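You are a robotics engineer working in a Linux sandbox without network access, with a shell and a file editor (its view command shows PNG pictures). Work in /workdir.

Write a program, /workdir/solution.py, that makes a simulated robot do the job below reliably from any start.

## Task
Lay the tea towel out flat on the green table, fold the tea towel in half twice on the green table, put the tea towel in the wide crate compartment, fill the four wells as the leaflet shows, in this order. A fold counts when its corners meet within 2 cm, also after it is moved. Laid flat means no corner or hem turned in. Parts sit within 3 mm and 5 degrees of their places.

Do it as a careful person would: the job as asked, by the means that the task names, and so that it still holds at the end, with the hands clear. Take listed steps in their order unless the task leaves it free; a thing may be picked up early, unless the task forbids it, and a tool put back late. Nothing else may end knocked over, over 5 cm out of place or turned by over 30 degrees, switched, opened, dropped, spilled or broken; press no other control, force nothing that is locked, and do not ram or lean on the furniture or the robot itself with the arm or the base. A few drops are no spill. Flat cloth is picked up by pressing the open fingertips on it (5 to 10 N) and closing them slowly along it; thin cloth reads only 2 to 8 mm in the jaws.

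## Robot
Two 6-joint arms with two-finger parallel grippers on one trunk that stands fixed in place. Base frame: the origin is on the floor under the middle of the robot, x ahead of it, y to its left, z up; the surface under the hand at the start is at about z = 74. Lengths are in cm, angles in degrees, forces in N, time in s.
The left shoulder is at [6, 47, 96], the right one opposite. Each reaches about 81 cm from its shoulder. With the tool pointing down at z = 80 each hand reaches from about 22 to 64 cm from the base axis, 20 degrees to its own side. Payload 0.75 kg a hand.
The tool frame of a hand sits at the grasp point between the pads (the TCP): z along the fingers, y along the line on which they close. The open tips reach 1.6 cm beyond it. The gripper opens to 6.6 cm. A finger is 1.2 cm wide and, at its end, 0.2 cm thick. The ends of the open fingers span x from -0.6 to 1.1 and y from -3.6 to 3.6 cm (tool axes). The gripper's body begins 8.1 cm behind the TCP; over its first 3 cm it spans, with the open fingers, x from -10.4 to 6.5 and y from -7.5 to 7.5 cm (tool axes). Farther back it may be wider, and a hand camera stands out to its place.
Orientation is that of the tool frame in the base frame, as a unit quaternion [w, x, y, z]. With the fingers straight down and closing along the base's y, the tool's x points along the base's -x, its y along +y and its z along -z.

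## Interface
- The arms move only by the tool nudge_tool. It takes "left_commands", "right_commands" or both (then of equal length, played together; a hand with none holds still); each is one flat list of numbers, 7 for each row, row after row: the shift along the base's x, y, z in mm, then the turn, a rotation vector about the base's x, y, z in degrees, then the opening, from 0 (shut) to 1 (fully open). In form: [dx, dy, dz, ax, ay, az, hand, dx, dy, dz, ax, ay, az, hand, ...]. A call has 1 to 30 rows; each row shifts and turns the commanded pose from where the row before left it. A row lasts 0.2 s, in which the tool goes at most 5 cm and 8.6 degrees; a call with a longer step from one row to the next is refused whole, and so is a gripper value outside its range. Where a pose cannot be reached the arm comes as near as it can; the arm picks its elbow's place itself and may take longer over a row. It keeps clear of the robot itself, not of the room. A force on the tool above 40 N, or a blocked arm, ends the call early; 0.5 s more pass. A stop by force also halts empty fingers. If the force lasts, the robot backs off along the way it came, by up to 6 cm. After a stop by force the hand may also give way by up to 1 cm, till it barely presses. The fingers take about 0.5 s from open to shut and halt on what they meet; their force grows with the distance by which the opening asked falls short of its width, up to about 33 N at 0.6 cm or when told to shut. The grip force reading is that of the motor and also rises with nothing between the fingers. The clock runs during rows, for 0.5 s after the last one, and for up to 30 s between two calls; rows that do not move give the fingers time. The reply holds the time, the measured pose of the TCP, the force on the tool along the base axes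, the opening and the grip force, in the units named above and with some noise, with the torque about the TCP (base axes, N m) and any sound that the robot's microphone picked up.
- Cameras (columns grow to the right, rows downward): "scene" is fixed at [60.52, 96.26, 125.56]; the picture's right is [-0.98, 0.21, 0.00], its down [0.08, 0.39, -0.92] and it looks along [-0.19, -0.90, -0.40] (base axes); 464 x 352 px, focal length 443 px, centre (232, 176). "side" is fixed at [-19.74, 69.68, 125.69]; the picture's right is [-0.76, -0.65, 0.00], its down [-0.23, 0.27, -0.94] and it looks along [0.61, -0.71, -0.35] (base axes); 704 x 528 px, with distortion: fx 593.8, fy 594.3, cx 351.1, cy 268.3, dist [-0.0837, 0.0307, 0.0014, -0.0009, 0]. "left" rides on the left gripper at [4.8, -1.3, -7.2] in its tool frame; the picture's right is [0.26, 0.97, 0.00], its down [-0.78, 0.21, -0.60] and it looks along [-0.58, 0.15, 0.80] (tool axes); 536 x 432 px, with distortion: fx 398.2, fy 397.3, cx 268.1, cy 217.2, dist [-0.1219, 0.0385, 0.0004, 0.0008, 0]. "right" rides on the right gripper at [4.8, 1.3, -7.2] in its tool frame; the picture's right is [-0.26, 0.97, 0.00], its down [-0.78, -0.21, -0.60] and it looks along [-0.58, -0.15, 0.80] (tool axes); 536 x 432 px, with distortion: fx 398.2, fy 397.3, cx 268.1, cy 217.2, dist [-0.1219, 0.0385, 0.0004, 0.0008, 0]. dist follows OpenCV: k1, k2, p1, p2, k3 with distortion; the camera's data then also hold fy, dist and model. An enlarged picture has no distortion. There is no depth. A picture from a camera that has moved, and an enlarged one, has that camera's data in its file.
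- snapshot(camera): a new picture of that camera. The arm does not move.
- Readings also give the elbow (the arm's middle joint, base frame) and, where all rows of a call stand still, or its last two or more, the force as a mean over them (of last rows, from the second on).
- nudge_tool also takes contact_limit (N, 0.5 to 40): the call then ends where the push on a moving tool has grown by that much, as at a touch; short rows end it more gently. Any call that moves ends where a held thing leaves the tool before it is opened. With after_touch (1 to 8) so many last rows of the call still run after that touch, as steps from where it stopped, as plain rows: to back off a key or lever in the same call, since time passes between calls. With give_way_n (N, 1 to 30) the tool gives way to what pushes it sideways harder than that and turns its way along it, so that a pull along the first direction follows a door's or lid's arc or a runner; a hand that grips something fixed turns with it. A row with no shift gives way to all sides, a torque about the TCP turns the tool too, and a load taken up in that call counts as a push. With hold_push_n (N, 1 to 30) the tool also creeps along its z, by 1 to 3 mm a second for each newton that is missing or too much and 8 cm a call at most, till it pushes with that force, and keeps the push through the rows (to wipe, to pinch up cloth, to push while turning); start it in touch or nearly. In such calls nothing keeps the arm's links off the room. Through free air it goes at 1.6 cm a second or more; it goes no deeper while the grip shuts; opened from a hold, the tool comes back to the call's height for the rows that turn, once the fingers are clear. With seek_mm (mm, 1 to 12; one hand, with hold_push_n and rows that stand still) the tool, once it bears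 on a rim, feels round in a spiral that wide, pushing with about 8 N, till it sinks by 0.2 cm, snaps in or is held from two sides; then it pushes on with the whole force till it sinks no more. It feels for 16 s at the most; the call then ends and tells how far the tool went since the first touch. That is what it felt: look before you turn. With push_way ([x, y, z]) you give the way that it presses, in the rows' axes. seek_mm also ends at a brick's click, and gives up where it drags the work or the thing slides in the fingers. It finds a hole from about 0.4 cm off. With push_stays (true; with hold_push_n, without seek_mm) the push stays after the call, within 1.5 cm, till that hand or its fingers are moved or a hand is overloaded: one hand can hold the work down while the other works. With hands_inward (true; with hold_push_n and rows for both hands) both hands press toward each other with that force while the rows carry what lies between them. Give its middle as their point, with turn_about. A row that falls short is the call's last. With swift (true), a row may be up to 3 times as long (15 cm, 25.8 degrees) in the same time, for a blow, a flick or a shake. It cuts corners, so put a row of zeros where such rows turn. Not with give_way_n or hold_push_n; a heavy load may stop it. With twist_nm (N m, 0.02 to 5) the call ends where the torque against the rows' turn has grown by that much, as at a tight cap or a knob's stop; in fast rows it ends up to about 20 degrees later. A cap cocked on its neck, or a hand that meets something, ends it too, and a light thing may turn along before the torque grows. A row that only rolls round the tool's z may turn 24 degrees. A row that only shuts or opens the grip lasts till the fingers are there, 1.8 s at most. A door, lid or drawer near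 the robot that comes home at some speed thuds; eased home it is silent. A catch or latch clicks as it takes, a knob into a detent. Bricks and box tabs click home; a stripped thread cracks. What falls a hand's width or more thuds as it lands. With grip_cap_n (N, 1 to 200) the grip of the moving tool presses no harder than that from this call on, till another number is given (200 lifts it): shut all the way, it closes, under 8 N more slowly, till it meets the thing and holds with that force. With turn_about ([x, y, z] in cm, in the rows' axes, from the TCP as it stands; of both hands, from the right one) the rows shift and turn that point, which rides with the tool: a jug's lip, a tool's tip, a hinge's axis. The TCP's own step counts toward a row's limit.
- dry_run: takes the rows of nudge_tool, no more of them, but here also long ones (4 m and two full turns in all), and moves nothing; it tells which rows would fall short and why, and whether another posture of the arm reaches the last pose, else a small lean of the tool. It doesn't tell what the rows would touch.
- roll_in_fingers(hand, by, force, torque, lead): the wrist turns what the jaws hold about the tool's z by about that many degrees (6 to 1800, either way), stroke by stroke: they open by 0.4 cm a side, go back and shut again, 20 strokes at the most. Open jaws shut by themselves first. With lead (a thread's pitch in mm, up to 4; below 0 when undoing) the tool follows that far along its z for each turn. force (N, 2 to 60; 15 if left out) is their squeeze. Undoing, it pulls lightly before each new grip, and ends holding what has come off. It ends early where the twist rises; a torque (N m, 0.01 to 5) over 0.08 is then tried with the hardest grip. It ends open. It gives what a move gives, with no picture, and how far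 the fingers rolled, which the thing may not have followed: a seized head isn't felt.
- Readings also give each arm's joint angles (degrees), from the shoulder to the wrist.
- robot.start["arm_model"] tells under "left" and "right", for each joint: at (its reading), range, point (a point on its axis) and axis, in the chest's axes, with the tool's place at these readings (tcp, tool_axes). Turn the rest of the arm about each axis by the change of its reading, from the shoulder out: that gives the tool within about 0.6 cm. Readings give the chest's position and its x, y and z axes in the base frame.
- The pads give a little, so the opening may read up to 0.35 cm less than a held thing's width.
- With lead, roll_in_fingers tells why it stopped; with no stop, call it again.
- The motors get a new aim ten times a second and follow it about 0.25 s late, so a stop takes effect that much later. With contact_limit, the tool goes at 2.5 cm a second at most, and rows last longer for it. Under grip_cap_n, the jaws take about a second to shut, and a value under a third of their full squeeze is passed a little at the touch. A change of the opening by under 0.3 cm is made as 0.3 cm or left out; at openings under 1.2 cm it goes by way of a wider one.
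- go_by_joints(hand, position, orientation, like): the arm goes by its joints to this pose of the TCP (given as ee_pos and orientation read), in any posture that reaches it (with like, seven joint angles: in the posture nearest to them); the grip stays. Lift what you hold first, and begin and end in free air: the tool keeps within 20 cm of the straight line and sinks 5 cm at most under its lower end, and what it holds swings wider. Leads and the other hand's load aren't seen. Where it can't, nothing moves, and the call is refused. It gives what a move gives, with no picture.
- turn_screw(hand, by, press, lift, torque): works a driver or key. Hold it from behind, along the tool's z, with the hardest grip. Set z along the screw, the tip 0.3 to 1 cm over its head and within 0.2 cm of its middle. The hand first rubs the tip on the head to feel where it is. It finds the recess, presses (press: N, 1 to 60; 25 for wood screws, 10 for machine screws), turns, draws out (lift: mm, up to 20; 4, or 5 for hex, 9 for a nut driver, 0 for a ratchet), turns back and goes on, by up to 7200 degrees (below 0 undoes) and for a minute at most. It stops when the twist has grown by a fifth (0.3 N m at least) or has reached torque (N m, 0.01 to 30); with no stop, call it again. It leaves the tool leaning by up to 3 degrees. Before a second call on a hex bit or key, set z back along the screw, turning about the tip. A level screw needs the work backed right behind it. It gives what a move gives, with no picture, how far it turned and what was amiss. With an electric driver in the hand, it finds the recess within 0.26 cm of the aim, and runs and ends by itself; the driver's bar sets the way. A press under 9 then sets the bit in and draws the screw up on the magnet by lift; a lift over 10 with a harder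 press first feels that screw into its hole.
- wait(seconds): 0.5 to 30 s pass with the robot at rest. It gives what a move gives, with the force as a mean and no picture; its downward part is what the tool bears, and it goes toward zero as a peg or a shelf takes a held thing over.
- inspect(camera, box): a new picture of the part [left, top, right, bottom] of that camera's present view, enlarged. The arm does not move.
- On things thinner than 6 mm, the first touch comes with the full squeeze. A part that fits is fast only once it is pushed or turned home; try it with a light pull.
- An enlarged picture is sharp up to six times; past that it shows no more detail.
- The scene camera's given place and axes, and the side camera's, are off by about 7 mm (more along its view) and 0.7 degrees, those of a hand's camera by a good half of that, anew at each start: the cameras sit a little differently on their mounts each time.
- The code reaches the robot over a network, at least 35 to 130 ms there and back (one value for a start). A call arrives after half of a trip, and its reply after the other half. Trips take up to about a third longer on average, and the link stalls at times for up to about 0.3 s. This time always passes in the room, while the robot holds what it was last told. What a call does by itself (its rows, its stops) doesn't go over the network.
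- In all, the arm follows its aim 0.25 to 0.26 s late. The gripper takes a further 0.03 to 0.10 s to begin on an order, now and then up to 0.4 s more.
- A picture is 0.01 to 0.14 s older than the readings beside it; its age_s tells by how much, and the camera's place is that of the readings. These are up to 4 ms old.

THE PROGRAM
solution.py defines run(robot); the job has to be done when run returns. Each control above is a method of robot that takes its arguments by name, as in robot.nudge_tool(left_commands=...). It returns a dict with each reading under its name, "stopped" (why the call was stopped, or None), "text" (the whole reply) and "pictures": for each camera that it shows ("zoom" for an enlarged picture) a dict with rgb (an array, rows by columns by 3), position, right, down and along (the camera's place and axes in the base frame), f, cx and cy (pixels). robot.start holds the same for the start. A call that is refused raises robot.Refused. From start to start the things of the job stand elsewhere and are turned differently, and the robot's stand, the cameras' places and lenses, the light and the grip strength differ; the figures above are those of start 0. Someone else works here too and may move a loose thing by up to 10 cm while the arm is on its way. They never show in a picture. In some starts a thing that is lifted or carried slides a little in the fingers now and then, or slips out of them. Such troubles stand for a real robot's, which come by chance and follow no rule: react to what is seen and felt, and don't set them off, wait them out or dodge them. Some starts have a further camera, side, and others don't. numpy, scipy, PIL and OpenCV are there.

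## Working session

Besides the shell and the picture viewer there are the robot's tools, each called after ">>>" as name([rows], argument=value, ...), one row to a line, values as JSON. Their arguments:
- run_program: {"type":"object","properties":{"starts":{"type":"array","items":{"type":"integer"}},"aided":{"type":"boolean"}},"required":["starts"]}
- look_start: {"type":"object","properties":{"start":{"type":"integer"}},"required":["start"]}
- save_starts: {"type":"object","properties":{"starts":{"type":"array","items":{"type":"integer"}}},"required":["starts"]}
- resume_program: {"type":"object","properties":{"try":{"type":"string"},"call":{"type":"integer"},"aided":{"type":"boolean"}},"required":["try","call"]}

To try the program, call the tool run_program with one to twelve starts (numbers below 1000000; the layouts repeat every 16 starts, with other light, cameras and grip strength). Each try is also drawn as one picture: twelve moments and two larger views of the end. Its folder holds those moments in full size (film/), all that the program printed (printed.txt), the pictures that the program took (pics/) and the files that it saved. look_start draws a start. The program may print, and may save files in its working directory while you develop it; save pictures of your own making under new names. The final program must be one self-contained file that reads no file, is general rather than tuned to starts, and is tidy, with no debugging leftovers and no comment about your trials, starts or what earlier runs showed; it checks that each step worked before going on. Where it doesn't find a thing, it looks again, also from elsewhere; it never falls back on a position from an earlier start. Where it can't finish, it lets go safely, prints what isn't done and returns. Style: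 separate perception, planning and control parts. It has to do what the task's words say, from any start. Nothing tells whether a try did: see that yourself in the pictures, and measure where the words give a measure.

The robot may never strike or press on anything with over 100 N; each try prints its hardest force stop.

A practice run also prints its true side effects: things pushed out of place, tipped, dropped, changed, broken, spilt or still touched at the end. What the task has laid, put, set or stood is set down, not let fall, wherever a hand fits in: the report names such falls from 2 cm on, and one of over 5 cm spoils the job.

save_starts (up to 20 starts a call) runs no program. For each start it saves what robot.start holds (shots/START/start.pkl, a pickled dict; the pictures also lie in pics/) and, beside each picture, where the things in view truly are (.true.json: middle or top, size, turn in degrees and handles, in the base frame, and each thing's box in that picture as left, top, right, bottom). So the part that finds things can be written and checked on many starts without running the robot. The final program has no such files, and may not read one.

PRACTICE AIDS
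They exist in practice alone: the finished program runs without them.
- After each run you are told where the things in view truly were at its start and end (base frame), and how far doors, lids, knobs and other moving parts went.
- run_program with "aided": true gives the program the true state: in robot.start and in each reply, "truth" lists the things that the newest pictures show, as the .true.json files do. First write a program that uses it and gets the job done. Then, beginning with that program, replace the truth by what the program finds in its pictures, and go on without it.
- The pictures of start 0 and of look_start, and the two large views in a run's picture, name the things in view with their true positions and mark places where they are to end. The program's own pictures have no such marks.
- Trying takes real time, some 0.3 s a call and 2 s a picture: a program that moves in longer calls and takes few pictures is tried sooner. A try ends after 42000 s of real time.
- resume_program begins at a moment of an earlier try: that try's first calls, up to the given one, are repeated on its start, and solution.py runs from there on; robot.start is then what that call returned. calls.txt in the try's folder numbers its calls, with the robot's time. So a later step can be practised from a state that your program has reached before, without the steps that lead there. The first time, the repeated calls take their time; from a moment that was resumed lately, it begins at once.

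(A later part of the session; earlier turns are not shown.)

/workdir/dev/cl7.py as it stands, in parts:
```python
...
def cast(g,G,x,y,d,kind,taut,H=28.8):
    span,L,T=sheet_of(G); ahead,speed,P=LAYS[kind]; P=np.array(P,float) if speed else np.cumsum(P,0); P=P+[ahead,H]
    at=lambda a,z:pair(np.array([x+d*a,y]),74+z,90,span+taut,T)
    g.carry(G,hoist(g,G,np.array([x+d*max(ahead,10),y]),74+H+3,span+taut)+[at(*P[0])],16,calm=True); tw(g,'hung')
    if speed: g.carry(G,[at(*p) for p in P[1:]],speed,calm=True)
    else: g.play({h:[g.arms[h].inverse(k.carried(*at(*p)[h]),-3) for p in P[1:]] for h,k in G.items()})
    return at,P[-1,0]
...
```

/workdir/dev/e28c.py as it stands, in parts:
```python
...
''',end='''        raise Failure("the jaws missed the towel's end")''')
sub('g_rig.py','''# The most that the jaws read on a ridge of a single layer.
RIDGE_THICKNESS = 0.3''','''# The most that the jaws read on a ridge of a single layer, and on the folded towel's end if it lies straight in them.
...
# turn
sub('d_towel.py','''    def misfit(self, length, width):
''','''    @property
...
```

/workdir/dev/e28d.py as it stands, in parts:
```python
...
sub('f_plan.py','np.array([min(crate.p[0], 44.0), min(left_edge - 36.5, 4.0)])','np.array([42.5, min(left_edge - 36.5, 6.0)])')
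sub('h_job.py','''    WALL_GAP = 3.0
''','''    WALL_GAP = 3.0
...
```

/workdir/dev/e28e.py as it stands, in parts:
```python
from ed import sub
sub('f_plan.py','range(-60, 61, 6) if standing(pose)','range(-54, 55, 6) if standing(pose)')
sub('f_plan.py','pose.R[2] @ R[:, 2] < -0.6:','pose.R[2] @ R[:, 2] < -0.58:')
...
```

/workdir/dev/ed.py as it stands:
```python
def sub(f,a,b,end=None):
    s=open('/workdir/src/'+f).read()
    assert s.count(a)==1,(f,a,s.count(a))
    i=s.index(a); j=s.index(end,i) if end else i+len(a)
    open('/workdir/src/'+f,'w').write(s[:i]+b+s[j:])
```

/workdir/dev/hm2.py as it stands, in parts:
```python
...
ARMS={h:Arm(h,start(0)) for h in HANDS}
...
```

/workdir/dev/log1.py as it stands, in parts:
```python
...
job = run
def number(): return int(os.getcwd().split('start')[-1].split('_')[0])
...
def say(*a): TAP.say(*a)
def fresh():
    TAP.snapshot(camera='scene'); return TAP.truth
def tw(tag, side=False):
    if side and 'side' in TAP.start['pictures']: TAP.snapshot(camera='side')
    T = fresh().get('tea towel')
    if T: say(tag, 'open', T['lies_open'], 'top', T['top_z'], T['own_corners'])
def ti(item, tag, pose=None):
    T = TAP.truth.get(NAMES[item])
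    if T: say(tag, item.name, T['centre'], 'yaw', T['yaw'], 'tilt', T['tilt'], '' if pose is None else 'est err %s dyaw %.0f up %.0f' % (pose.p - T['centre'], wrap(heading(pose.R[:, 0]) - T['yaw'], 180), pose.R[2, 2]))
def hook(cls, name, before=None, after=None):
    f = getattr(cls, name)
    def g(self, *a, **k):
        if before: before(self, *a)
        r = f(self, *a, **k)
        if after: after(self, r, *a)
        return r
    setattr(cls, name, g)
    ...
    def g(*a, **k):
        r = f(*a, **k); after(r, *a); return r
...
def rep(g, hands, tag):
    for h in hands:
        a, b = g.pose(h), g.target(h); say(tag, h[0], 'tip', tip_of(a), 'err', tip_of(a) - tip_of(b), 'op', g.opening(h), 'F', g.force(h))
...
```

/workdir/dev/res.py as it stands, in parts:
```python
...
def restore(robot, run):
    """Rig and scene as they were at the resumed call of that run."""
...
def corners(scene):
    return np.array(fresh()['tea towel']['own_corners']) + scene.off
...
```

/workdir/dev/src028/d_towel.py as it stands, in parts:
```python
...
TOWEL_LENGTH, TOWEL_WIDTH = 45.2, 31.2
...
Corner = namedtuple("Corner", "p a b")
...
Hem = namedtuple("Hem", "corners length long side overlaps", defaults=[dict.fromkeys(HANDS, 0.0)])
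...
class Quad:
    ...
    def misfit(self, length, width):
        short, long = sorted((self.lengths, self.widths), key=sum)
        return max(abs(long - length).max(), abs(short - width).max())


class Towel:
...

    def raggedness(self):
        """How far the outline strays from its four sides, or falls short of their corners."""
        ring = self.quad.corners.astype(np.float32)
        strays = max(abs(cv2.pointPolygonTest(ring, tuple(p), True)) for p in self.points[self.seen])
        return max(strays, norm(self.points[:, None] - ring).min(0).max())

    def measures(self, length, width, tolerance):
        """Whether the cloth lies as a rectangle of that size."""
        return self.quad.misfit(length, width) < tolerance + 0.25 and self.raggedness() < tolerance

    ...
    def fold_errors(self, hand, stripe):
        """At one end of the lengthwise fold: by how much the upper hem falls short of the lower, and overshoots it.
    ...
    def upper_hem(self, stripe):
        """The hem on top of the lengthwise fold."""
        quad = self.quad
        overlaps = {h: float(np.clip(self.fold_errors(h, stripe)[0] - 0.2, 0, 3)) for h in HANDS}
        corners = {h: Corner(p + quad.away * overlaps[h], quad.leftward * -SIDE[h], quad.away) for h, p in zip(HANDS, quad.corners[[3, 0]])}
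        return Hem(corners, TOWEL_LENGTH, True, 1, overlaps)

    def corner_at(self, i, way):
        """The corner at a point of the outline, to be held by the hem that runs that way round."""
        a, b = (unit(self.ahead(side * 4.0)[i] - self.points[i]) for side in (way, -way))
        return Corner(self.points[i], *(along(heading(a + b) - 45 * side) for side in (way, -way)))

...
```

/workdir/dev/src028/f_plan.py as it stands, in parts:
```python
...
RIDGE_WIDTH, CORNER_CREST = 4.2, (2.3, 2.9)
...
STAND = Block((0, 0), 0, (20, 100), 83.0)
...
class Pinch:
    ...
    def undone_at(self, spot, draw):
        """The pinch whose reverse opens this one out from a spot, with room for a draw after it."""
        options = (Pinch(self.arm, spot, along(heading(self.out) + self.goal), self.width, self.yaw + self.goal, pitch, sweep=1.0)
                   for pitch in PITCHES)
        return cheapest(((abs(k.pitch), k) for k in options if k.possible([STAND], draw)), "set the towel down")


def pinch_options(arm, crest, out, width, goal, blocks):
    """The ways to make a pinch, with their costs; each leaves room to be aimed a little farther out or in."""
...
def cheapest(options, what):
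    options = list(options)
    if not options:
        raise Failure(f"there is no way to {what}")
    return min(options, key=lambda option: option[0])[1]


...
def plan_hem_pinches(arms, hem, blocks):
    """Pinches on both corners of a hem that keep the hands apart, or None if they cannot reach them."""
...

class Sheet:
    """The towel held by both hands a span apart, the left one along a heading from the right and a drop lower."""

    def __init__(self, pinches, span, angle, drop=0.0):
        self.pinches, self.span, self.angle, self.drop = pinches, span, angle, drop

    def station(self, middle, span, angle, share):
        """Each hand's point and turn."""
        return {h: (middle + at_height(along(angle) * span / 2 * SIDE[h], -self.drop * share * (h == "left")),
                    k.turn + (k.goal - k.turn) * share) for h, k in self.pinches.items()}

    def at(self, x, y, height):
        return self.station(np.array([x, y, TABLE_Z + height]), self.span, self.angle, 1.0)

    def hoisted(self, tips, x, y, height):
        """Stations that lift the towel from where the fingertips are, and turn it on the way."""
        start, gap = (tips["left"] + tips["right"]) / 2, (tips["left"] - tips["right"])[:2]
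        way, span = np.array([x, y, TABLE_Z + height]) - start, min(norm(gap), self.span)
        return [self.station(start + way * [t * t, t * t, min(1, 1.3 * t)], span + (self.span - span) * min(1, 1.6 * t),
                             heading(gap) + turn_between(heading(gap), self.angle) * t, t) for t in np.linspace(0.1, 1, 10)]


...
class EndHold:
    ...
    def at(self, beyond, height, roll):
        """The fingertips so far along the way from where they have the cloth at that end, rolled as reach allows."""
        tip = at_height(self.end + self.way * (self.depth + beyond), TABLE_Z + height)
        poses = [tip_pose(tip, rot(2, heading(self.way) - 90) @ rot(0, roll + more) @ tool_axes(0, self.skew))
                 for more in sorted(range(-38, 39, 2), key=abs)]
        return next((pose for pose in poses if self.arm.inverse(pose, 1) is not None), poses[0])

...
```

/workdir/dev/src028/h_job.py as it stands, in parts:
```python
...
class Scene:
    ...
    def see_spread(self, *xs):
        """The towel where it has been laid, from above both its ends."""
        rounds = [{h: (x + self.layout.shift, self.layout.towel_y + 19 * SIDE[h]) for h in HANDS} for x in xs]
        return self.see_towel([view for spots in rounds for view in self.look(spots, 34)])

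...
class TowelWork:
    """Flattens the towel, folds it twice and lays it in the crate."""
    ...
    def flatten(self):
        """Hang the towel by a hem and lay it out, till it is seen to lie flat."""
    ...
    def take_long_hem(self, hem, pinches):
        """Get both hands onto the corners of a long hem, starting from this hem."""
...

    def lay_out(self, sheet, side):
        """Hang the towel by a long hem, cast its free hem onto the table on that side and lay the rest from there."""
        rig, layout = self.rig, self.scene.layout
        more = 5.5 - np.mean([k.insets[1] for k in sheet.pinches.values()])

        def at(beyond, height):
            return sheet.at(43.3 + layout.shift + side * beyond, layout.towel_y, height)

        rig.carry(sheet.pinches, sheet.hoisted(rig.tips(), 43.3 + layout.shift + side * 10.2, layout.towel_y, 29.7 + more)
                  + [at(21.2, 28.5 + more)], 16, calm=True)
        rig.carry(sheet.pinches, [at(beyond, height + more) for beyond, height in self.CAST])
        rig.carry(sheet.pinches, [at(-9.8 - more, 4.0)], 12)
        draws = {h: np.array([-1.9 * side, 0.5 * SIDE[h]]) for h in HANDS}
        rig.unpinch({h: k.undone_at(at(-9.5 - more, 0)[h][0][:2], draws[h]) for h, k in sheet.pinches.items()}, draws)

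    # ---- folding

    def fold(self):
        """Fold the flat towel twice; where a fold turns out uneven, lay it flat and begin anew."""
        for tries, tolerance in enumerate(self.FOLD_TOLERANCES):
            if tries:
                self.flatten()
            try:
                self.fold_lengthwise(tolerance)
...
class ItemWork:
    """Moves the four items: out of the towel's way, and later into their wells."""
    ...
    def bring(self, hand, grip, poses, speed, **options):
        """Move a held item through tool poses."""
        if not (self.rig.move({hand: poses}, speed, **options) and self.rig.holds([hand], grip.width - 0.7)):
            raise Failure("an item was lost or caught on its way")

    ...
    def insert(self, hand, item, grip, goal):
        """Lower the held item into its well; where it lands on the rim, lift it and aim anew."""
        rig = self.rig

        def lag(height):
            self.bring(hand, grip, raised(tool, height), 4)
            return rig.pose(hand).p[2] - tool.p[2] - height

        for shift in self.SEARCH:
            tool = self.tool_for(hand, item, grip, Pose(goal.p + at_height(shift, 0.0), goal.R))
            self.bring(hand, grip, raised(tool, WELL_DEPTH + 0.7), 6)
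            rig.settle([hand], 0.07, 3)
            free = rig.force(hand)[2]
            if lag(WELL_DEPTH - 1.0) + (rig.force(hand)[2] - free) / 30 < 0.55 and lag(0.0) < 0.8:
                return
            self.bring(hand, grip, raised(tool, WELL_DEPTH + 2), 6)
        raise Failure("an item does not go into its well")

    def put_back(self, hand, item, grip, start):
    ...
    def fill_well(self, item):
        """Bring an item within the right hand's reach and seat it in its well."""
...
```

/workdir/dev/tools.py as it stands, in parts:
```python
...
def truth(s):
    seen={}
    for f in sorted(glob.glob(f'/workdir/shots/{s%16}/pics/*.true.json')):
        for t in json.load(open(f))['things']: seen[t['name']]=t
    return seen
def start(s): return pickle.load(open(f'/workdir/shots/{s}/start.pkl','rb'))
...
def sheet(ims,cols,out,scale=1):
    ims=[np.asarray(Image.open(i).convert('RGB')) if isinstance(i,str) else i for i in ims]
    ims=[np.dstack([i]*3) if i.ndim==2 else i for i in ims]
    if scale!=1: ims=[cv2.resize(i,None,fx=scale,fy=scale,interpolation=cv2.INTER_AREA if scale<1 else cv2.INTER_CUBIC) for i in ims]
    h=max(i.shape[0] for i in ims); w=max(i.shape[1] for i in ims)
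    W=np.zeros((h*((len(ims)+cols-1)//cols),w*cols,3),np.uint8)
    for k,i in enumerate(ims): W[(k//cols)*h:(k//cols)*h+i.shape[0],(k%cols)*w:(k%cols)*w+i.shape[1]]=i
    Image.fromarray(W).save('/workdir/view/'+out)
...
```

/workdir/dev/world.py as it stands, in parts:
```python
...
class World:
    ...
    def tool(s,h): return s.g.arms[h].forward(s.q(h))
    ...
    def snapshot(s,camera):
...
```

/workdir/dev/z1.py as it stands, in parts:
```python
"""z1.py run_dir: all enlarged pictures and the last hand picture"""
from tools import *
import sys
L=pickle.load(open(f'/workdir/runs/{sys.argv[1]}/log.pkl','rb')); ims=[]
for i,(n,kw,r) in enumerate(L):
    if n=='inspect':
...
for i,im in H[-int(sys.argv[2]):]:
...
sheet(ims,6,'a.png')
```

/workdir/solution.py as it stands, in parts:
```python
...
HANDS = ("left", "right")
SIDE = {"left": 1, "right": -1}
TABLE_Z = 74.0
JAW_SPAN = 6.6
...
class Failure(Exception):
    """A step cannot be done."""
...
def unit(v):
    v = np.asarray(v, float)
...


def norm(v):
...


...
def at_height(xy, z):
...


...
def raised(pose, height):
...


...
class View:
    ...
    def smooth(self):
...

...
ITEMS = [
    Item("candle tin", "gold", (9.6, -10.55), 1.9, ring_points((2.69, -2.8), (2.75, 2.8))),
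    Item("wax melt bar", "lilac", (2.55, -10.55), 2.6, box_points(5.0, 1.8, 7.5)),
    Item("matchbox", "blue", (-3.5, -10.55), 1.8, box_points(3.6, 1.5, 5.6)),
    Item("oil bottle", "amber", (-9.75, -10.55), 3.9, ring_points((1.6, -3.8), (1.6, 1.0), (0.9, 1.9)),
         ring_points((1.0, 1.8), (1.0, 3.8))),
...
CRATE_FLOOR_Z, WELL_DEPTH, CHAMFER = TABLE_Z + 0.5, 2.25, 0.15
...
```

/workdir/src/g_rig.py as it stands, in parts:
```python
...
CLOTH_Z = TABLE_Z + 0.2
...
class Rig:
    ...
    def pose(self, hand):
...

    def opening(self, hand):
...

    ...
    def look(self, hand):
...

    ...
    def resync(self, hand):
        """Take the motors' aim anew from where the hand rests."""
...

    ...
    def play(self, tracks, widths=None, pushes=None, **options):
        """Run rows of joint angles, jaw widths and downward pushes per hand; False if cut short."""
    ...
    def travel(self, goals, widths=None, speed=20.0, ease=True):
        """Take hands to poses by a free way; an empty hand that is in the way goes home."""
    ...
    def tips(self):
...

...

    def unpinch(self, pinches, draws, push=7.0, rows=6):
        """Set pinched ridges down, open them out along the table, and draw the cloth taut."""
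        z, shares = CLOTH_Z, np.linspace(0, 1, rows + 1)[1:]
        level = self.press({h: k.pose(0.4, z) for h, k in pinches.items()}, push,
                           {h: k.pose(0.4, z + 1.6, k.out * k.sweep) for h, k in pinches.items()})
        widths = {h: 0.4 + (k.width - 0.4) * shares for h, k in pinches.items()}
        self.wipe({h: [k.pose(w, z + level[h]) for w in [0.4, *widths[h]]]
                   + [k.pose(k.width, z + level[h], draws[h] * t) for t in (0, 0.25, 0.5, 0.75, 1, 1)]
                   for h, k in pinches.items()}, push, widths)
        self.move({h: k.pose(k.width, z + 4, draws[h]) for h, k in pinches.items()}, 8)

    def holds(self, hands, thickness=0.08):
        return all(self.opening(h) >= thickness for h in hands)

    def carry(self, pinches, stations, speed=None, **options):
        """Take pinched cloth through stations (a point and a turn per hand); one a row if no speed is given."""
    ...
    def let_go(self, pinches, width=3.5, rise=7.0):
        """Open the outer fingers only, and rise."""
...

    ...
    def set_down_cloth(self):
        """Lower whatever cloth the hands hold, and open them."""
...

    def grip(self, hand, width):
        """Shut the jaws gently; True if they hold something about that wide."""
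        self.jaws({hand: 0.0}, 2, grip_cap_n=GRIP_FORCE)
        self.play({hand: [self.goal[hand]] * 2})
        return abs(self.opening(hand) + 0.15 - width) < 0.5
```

View /workdir/view/a.png

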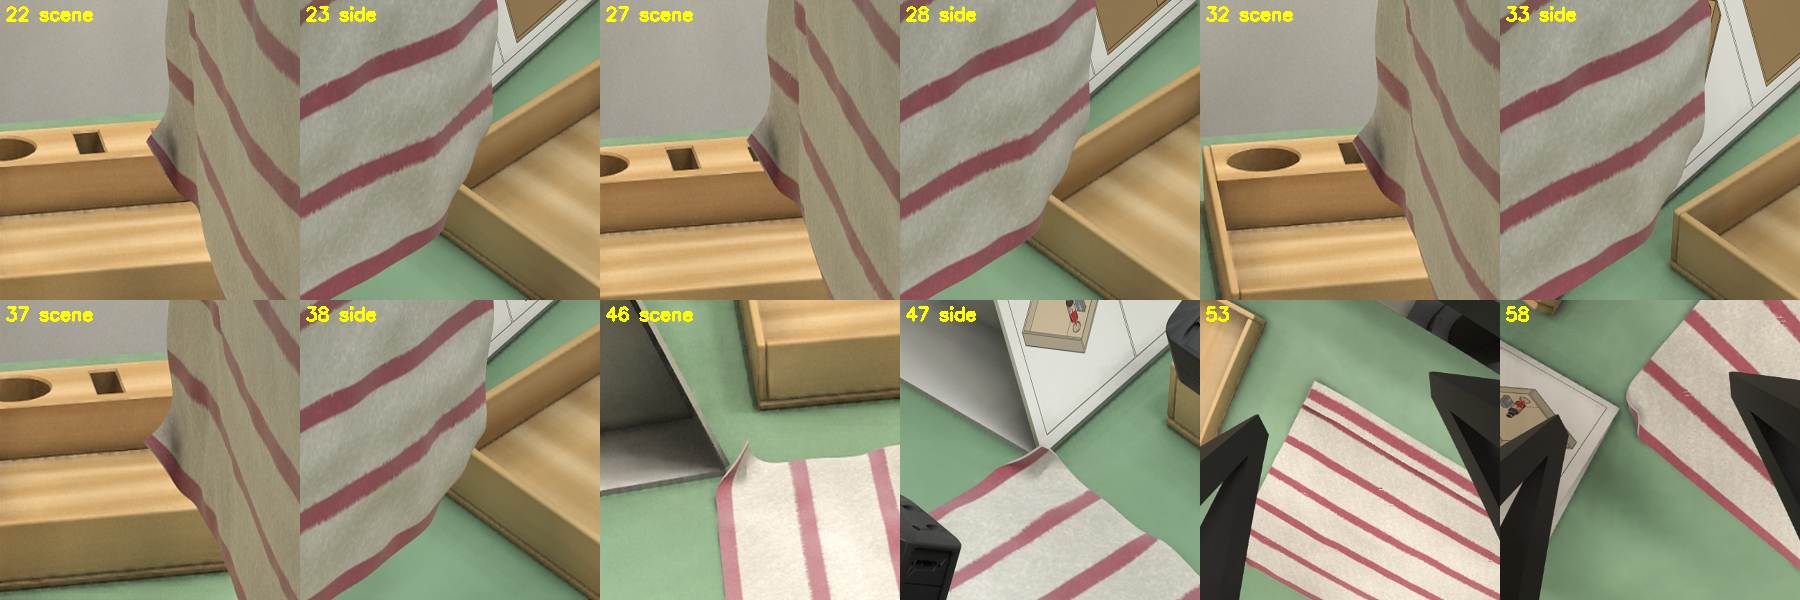

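```bash
cd /workdir/dev; cat > e31.py <<'EOF'
from ed import sub
sub('d_towel.py','''    def raggedness(self):
''','''    def corner_gaps(self):
        """How far the outline falls short of each corner of its four sides."""
        return norm(self.points[:, None] - self.quad.corners).min(0)

    def raggedness(self):
        """How far the outline strays from its four sides, or falls short of their corners."""
        ring = self.quad.corners.astype(np.float32)
        return max(*self.corner_gaps(), *(abs(cv2.pointPolygonTest(ring, tuple(p), True)) for p in self.points[self.seen]))

    def turned_in_side(self):
        """If the towel lies spread but for a turned-in corner, the side of that hem: 1 for near, -1 for far."""
        gaps = self.corner_gaps()
        if self.quad.misfit(TOWEL_LENGTH, TOWEL_WIDTH) < 2.0 and 1.0 < gaps.max() < 4.5:
            return 1 if gaps.argmax() in (0, 3) else -1
        return None

    def long_hem(self, side):
        """The near or the far hem of the towel that lies spread or folded lengthwise."""
        quad = self.quad
        ends = zip(HANDS, quad.corners[[3, 0] if side > 0 else [2, 1]])
        return Hem({h: Corner(p, quad.leftward * -SIDE[h], quad.away * side) for h, p in ends}, TOWEL_LENGTH, True, side)

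''',end='    def measures(self, length, width, tolerance):')
sub('d_towel.py','''        quad = self.quad
        overlaps = {h:''','''        hem, overlaps = self.long_hem(1), {h: float(np.clip(self.fold_errors(h, stripe)[0] - 0.2, 0, 3)) for h in HANDS}
        return hem._replace(corners={h: k._replace(p=k.p + k.b * overlaps[h]) for h, k in hem.corners.items()}, overlaps=overlaps)

''',end='    def corner_at(self, i, way):')
sub('f_plan.py','''class Sheet:
''','''def plan_smoothing(arm, fold, out, flap, blocks):
    """A pinch whose reverse opens out a flap of that width, which lies on top inside a fold."""
    crest = fold + out * (JAW_SPAN / 2 - flap - 1.3)
    pinch = cheapest(pinch_options(arm, crest, out, JAW_SPAN, 0.0, blocks), "smooth the towel's corner")
    pinch.sweep = 1.0
    return pinch


class Sheet:
''')
sub('g_rig.py','''    def unpinch(self, pinches, draws, push=7.0, rows=6):
        """Set pinched ridges down, open them out along the table, and draw the cloth taut."""
''','''    def unpinch(self, pinches, draws, lead=0.0, push=7.0, rows=6):
        """Set pinched ridges down from a lead farther out, open them along the table, and draw the cloth taut."""
''')
sub('g_rig.py','k.pose(0.4, z + 1.6, k.out * k.sweep)','k.pose(0.4, z + 1.6, k.out * lead)')
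sub('g_rig.py','''    def holds(self, hands''','''    def smooth(self, pinches):
        """Hold the cloth down with one fingertip while the other pushes a flap open."""
        self.travel({h: k.pose(0.4, CLOTH_Z + 5, -k.out) for h, k in pinches.items()}, dict.fromkeys(pinches, 0.4), ease=False)
        self.unpinch(pinches, dict.fromkeys(pinches, 0.0), -1.0)

    def holds(self, hands''')
sub('h_job.py','''    def lay_out(self, sheet, side):
''','''    def cast(self, sheet, side, x):
        """Hang the towel by a long hem and cast it onto the table about x, its free hem to that side.

        Returns the points on the table where the hands are to leave it.
        """
        rig, more = self.rig, 5.5 - np.mean([k.insets[1] for k in sheet.pinches.values()])
        x, y = x + self.scene.layout.shift, self.scene.layout.towel_y
        rig.carry(sheet.pinches, sheet.hoisted(rig.tips(), x + side * 10.2, y, 29.7 + more)
                  + [sheet.at(x + side * 21.2, y, 28.5 + more)], 16, calm=True)
        rig.carry(sheet.pinches, [sheet.at(x + side * beyond, y, height + more) for beyond, height in self.CAST])
        rig.carry(sheet.pinches, [sheet.at(x - side * (9.8 + more), y, 4.0)], 12)
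        return {h: point[:2] for h, (point, _) in sheet.at(x - side * (9.5 + more), y, 0).items()}

    def lay_out(self, sheet, side):
        """Cast the towel and open its pinched corners out."""
        spots, draws = self.cast(sheet, side, 43.3), {h: np.array([-1.9 * side, 0.5 * SIDE[h]]) for h in HANDS}
        self.rig.unpinch({h: k.undone_at(spots[h], draws[h]) for h, k in sheet.pinches.items()}, draws, 1.0)

    def open_corner(self, towel, side):
        """Turn the towel over, so that the corner creased under on that side comes on top, and smooth it open."""
        rig, hem = self.rig, towel.long_hem(-side)
        pinches = plan_hem_pinches(self.arms, hem, rig.blocks)
        if pinches is None:
            raise Failure("the towel's hem is out of reach")
        spots, out = self.cast(self.take_long_hem(hem, pinches), side, 41.0), np.array([-side, 0.0])
        rig.carry(pinches, [{h: (at_height(spots[h] + out, TABLE_Z + 1.5), k.turn) for h, k in pinches.items()}], 8)
        rig.let_go(pinches, 1.5)
        rig.smooth({h: plan_smoothing(self.arms[h], spots[h] + out, out, CORNER_CREST[1] + 0.6, rig.blocks) for h in HANDS})
        towel = self.scene.see_spread(56, 33)
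        for hand, corner in towel.long_hem(-side).corners.items():
            gap, out = norm(towel.points - corner.p).min(), -unit(corner.a + corner.b)
            if gap > 0.8:
                rig.smooth({hand: plan_smoothing(self.arms[hand], corner.p - out * gap, out, gap, rig.blocks)})

''',end='    # ---- folding')
# seek
sub('g_rig.py','''    def grip(self, hand, width):''','''    def seek(self, hand):
        """Feel round with the held item for the hole below it, and push it home."""
        self.play({hand: [self.goal[hand]] * 3}, hold_push_n=6, seek_mm=5)
        self.resync(hand)

    def grip(self, hand, width):''')
sub('h_job.py','''                return
            self.bring(hand, grip, raised(tool, WELL_DEPTH + 2), 6)
''','''                return
            self.bring(hand, grip, raised(tool, WELL_DEPTH + 0.2), 6)
            rig.seek(hand)
            if rig.pose(hand).p[2] - tool.p[2] < 0.5 and rig.holds([hand], grip.width - 0.7):
                return
            self.bring(hand, grip, raised(tool, WELL_DEPTH + 2), 6)
''')
EOF
python3 e31.py; cat > v31.py <<'EOF'


def variant(n): pass
hook(Rig, 'jaws', lambda g, W, *a: (say('REGRIP', g.opening('left')), g.look('left')) if W.get('left') == 2.5 else 0)
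hook(Rig, 'seek', lambda g, h: rep(g, [h], 'seek from'), lambda g, r, h: (say('SEEK', [l for l in g.reading['text'].splitlines() if not l.startswith(('left', 'right_', 'chest', 'right j'))], {k: v for k, v in g.reading.items() if k not in ('text', 'pictures', 'truth') and not k.startswith(('left', 'right_', 'chest'))}), rep(g, [h], 'sought'), fresh(), ti(g.item, 'after seek')))
def zoom_on(cam, p, hw=7):
    pic = TAP.start0[cam]; d = np.asarray(p) - pic['position']; z = d @ pic['along']
    u, v, w = pic['cx'] + pic['f'] * (d @ pic['right']) / z, pic['cy'] + pic['f'] * (d @ pic['down']) / z, pic['f'] * hw / z
    with contextlib.suppress(Exception): TAP.inspect(camera=cam, box=[int(u - w), int(v - w), int(u + w), int(v + w)])
def show(tag, ks=(0, 1, 3)):
    tw(tag); C = TAP.truth['tea towel']['own_corners']
    for k in ks: zoom_on('scene', C[k])
def experiment(robot):
    rig, scene = restore(robot, '027'); work = TowelWork(rig, scene); layout = scene.layout
    TAP.start0 = {c: TAP.snapshot(camera=c)['pictures'][c] for c in ['scene']}
    hook(Rig, 'smooth', lambda g, P: show('before smooth'), lambda g, r, P: show('smoothed'))
    towel = scene.see_spread(56, 33); say('side', towel.turned_in_side(), towel.corner_gaps())
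    try:
        work.open_corner(towel, 1); say('STAGE again'); work.flatten()
    except Failure: rig.set_down_cloth()
    items = ItemWork(rig, scene)
    for it, off in zip(ITEMS[1:], [(0.35, 0.1), (-0.3, -0.35), (0.2, 0.45)]):
        ItemWork.SEARCH = [off] + [(0, 0)] * 2; items.fill_well(it)
def main(robot):
    global TAP
    TAP = robot
    if robot.start['t'] > 1: return experiment(robot)
    variant(number()); job(robot)
EOF
./build.sh dev/devkit.py dev/log1.py dev/res.py dev/v31.py dev/last.py; cat > q2.py <<'EOF'
from hm2 import *
for side,x in ((1,41),(-1,41)):
  for sh in (0,2.5):
    out=np.array([-side,0.]); print(side,sh,[ (lambda k:(k.spot.round(1),round(k.yaw),k.pitch))(plan_smoothing(ARMS[h],np.array([x+sh-side*11,-3+20.3*SIDE[h]]),out,3.5,[STAND])) for h in HANDS])
    c={h:np.array([x+sh+side*16,-3+22.6*SIDE[h]]) for h in HANDS}
    print('   ear',[(lambda k:(k.spot.round(1),round(k.yaw),k.pitch))(plan_smoothing(ARMS[h],c[h]-o*2.2,o,2.2,[STAND])) for h in HANDS for o in [unit([side,SIDE[h]])]])
EOF
python3 q2.py; grep -n "def unpinch" -A2 ../solution.py | head -3; grep -n "unpinch" log1.py | cut -c1-60
```

```text
1 0 [(array([34.8, 17.3]), -90, 0), (array([ 34.8, -23.3]), 90, 0)]
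   ear [(array([53. , 15.6]), -45, 0), (array([ 53. , -21.6]), 45, 0)]
1 2.5 [(array([37.3, 17.3]), -90, 0), (array([ 37.3, -23.3]), 90, 0)]
   ear [(array([55.5, 15.6]), -45, 3), (array([ 55.5, -21.6]), 45, 0)]
-1 0 [(array([47.2, 17.3]), -90, 0), (array([ 47.2, -23.3]), 90, 0)]
   ear [(array([29. , 15.6]), 45, 0), (array([ 29. , -21.6]), -45, 0)]
-1 2.5 [(array([49.7, 17.3]), -90, 0), (array([ 49.7, -23.3]), 90, 0)]
   ear [(array([31.5, 15.6]), -135, 0), (array([ 31.5, -21.6]), -45, 0)]
1640:    def unpinch(self, pinches, draws, lead=0.0, push=7.0, rows=6):
1641-        """Set pinched ridges down from a lead farther out, open them along the table, and draw the cloth taut."""
1642-        z, shares = CLOTH_Z, np.linspace(0, 1, rows + 1)[1:]
51:hook(Rig, 'unpinch', lambda g, P, *a: (rep(g, P, 'held'),
```

```bash
cd /workdir; ls runs | tail -5; cat dev/v31.py
```

```text
028_start189
028_start190
028_start191
029_start161
030_start161


def variant(n): pass
hook(Rig, 'jaws', lambda g, W, *a: (say('REGRIP', g.opening('left')), g.look('left')) if W.get('left') == 2.5 else 0)
hook(Rig, 'seek', lambda g, h: rep(g, [h], 'seek from'), lambda g, r, h: (say('SEEK', [l for l in g.reading['text'].splitlines() if not l.startswith(('left', 'right_', 'chest', 'right j'))], {k: v for k, v in g.reading.items() if k not in ('text', 'pictures', 'truth') and not k.startswith(('left', 'right_', 'chest'))}), rep(g, [h], 'sought'), fresh(), ti(g.item, 'after seek')))
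def zoom_on(cam, p, hw=7):
    pic = TAP.start0[cam]; d = np.asarray(p) - pic['position']; z = d @ pic['along']
    u, v, w = pic['cx'] + pic['f'] * (d @ pic['right']) / z, pic['cy'] + pic['f'] * (d @ pic['down']) / z, pic['f'] * hw / z
    with contextlib.suppress(Exception): TAP.inspect(camera=cam, box=[int(u - w), int(v - w), int(u + w), int(v + w)])
def show(tag, ks=(0, 1, 3)):
    tw(tag); C = TAP.truth['tea towel']['own_corners']
    for k in ks: zoom_on('scene', C[k])
def experiment(robot):
    rig, scene = restore(robot, '027'); work = TowelWork(rig, scene); layout = scene.layout
    TAP.start0 = {c: TAP.snapshot(camera=c)['pictures'][c] for c in ['scene']}
    hook(Rig, 'smooth', lambda g, P: show('before smooth'), lambda g, r, P: show('smoothed'))
    towel = scene.see_spread(56, 33); say('side', towel.turned_in_side(), towel.corner_gaps())
    try:
        work.open_corner(towel, 1); say('STAGE again'); work.flatten()
    except Failure: rig.set_down_cloth()
    items = ItemWork(rig, scene)
    for it, off in zip(ITEMS[1:], [(0.35, 0.1), (-0.3, -0.35), (0.2, 0.45)]):
        ItemWork.SEARCH = [off] + [(0, 0)] * 2; items.fill_well(it)
def main(robot):
    global TAP
    TAP = robot
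    if robot.start['t'] > 1: return experiment(robot)
    variant(number()); job(robot)
```

>>> resume_program(try="027_start161", call=266, aided=true)

```text
start 161: the program ran to its end; ended at 453 s after 54 calls; force stops 0; side effects: none; picture: runs/031_start161/film.png
truly, at the start (base frame, cm): tea towel middle [45.1, -7.5, 75.8], its own corners [[36.3, -1.5, 74.1], [44.1, -1.3, 74.1], [51.6, 3.2, 74.1], [53.2, -23.7, 74.2]], 29% lying open; green table top [55.0, -19.0, 74.0], turned 90.0 degrees; wide crate compartment top [42.0, -45.5, 74.5], turned -90.0 degrees; candle tin middle [57.5, 0.9, 76.8], turned 67.0 degrees; wax melt bar middle [54.2, 16.2, 77.7], turned 75.0 degrees; blue matchbox middle [39.7, 16.7, 76.8], turned -89.0 degrees; small oil bottle middle [34.3, 24.8, 77.8], turned -76.0 degrees; gift crate middle [42.0, -49.0, 75.8], turned -90.0 degrees
truly, at the end (base frame, cm): tea towel middle [44.0, -2.7, 74.1], its own corners [[59.4, -25.4, 74.1], [31.4, -22.4, 74.3], [28.3, 20.0, 74.7], [59.7, 20.2, 74.1]], 99% lying open; green table top [55.0, -19.0, 74.0], turned 90.0 degrees; wide crate compartment top [42.0, -45.5, 74.5], turned -90.0 degrees; candle tin middle [64.2, 25.2, 76.8], turned 61.0 degrees; wax melt bar middle [31.9, -0.2, 77.9], turned 120.0 degrees; blue matchbox middle [60.4, 32.6, 76.8], turned 1.0 degrees; small oil bottle middle [54.2, 36.7, 77.8], turned -48.0 degrees
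 ~~~~~~~~~~~~~~~~~~~~^^^^^^^^^^^^
  File "solution.py", line 2389, in g
    r = f(self, *a, **k)
  File "solution.py", line 1795, in find_item
    raise Failure(f"the {item.name} is not in sight")
<run_path>.Failure: the wax melt bar is not in sight
```

```bash
cd /workdir; cat runs/031_start161/dev.txt | cut -c1-260 | head -90; cd dev; python3 z1.py 031_start161 2
```

```text
[2 380s 4r] restored [-0.07 -0.06 -0.  ]
[3 380s 5r] start open 0.99 top 74.7 [[59.4, -25.4, 74.1], [31.4, -22.4, 74.3], [28.3, 20.0, 74.7], [59.7, 20.2, 74.1]]
[16 396s 51r] seen [[28.1, -35.4], [60.5, -35.4], [60.0, 20.1], [28.3, 20.1]] L [55.43 55.5 ] W [32.38 31.63] rag 10.4 area 1456
[18 396s 55r] is open 0.99 top 74.7 [[59.4, -25.4, 74.1], [31.4, -22.4, 74.3], [28.3, 20.0, 74.7], [59.7, 20.2, 74.1]]
[18 396s 55r] side None [10.41  0.14  0.43  0.28]
[18 396s 55r] pinch [('l', array([54.96, 17.74]), -90, 3), ('r', array([ 55.68, -33.95]), -66, 42)]
[20 403s 67r] margin 2.8000000000000003
[21 403s 69r] margin 0.0
[21 403s 69r] FAILURE the towel is not where it was ['main', 'experiment', 'open_corner', 'take_long_hem', 'pinch', 'aim_by_hem']
[21 403s 69r] STAGE fill_well wax melt bar
[28 415s 92r] picked wax melt bar [53.7, 28.6, 77.8] yaw 149.0 tilt 0 est err [ 0.33 -0.12 -0.05] dyaw 0 up 1
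[28 415s 92r] grip l tip [53.8  28.39 77.43] err [-0.23 -0.1  -0.29] op 1.73 F [-6.4  2.9  1.7]
[34 424s 121r] put True wax melt bar [31.9, -0.2, 77.9] yaw 120.0 tilt 1 est err [ 0.1   0.2  -0.15] dyaw -0 up 1
[36 428s 132r] wells [ 41.94 -49.37  75.65] -0.6955132601351803 share 0.86
[38 434s 148r] FAILURE the wax melt bar is not where it was ['experiment', 'fill_well', 'transfer', 'pick']
[54 452s 198r] FAILURE the wax melt bar is not in sight ['experiment', 'fill_well', 'transfer', 'find_item']
[54 452s 198r] Traceback (most recent call last):
  File "solution.py", line 2364, in practice
    main(tap)
    ~~~~^^^^^
  File "solution.py", line 2515, in main
    if robot.start['t'] > 1: return experiment(robot)
                                    ~~~~~~~~~~^^^^^^^
  File "solution.py", line 2511, in experiment
    ItemWork.SEARCH = [off] + [(0, 0)] * 2; items.fill_well(it)
                                            ~~~~~~~~~~~~~~~^^^^
  File "solution.py", line 2389, in g
    r = f(self, *a, **k)
  File "solution.py", line 2310, in fill_well
    elif self.transfer("right", item, *found, self.insert, 1.0):
         ~~~~~~~~~~~~~^^^^^^^^^^^^^^^^^^^^^^^^^^^^^^^^^^^^^^^^^
  File "solution.py", line 2389, in g
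    r = f(self, *a, **k)
  File "solution.py", line 2259, in transfer
    self.scene.find_item(item, near)
    ~~~~~~~~~~~~~~~~~~~~^^^^^^^^^^^^
  File "solution.py", line 2389, in g
    r = f(self, *a, **k)
  File "solution.py", line 1795, in find_item
    raise Failure(f"the {item.name} is not in sight")
<run_path>.Failure: the wax melt bar is not in sight
```

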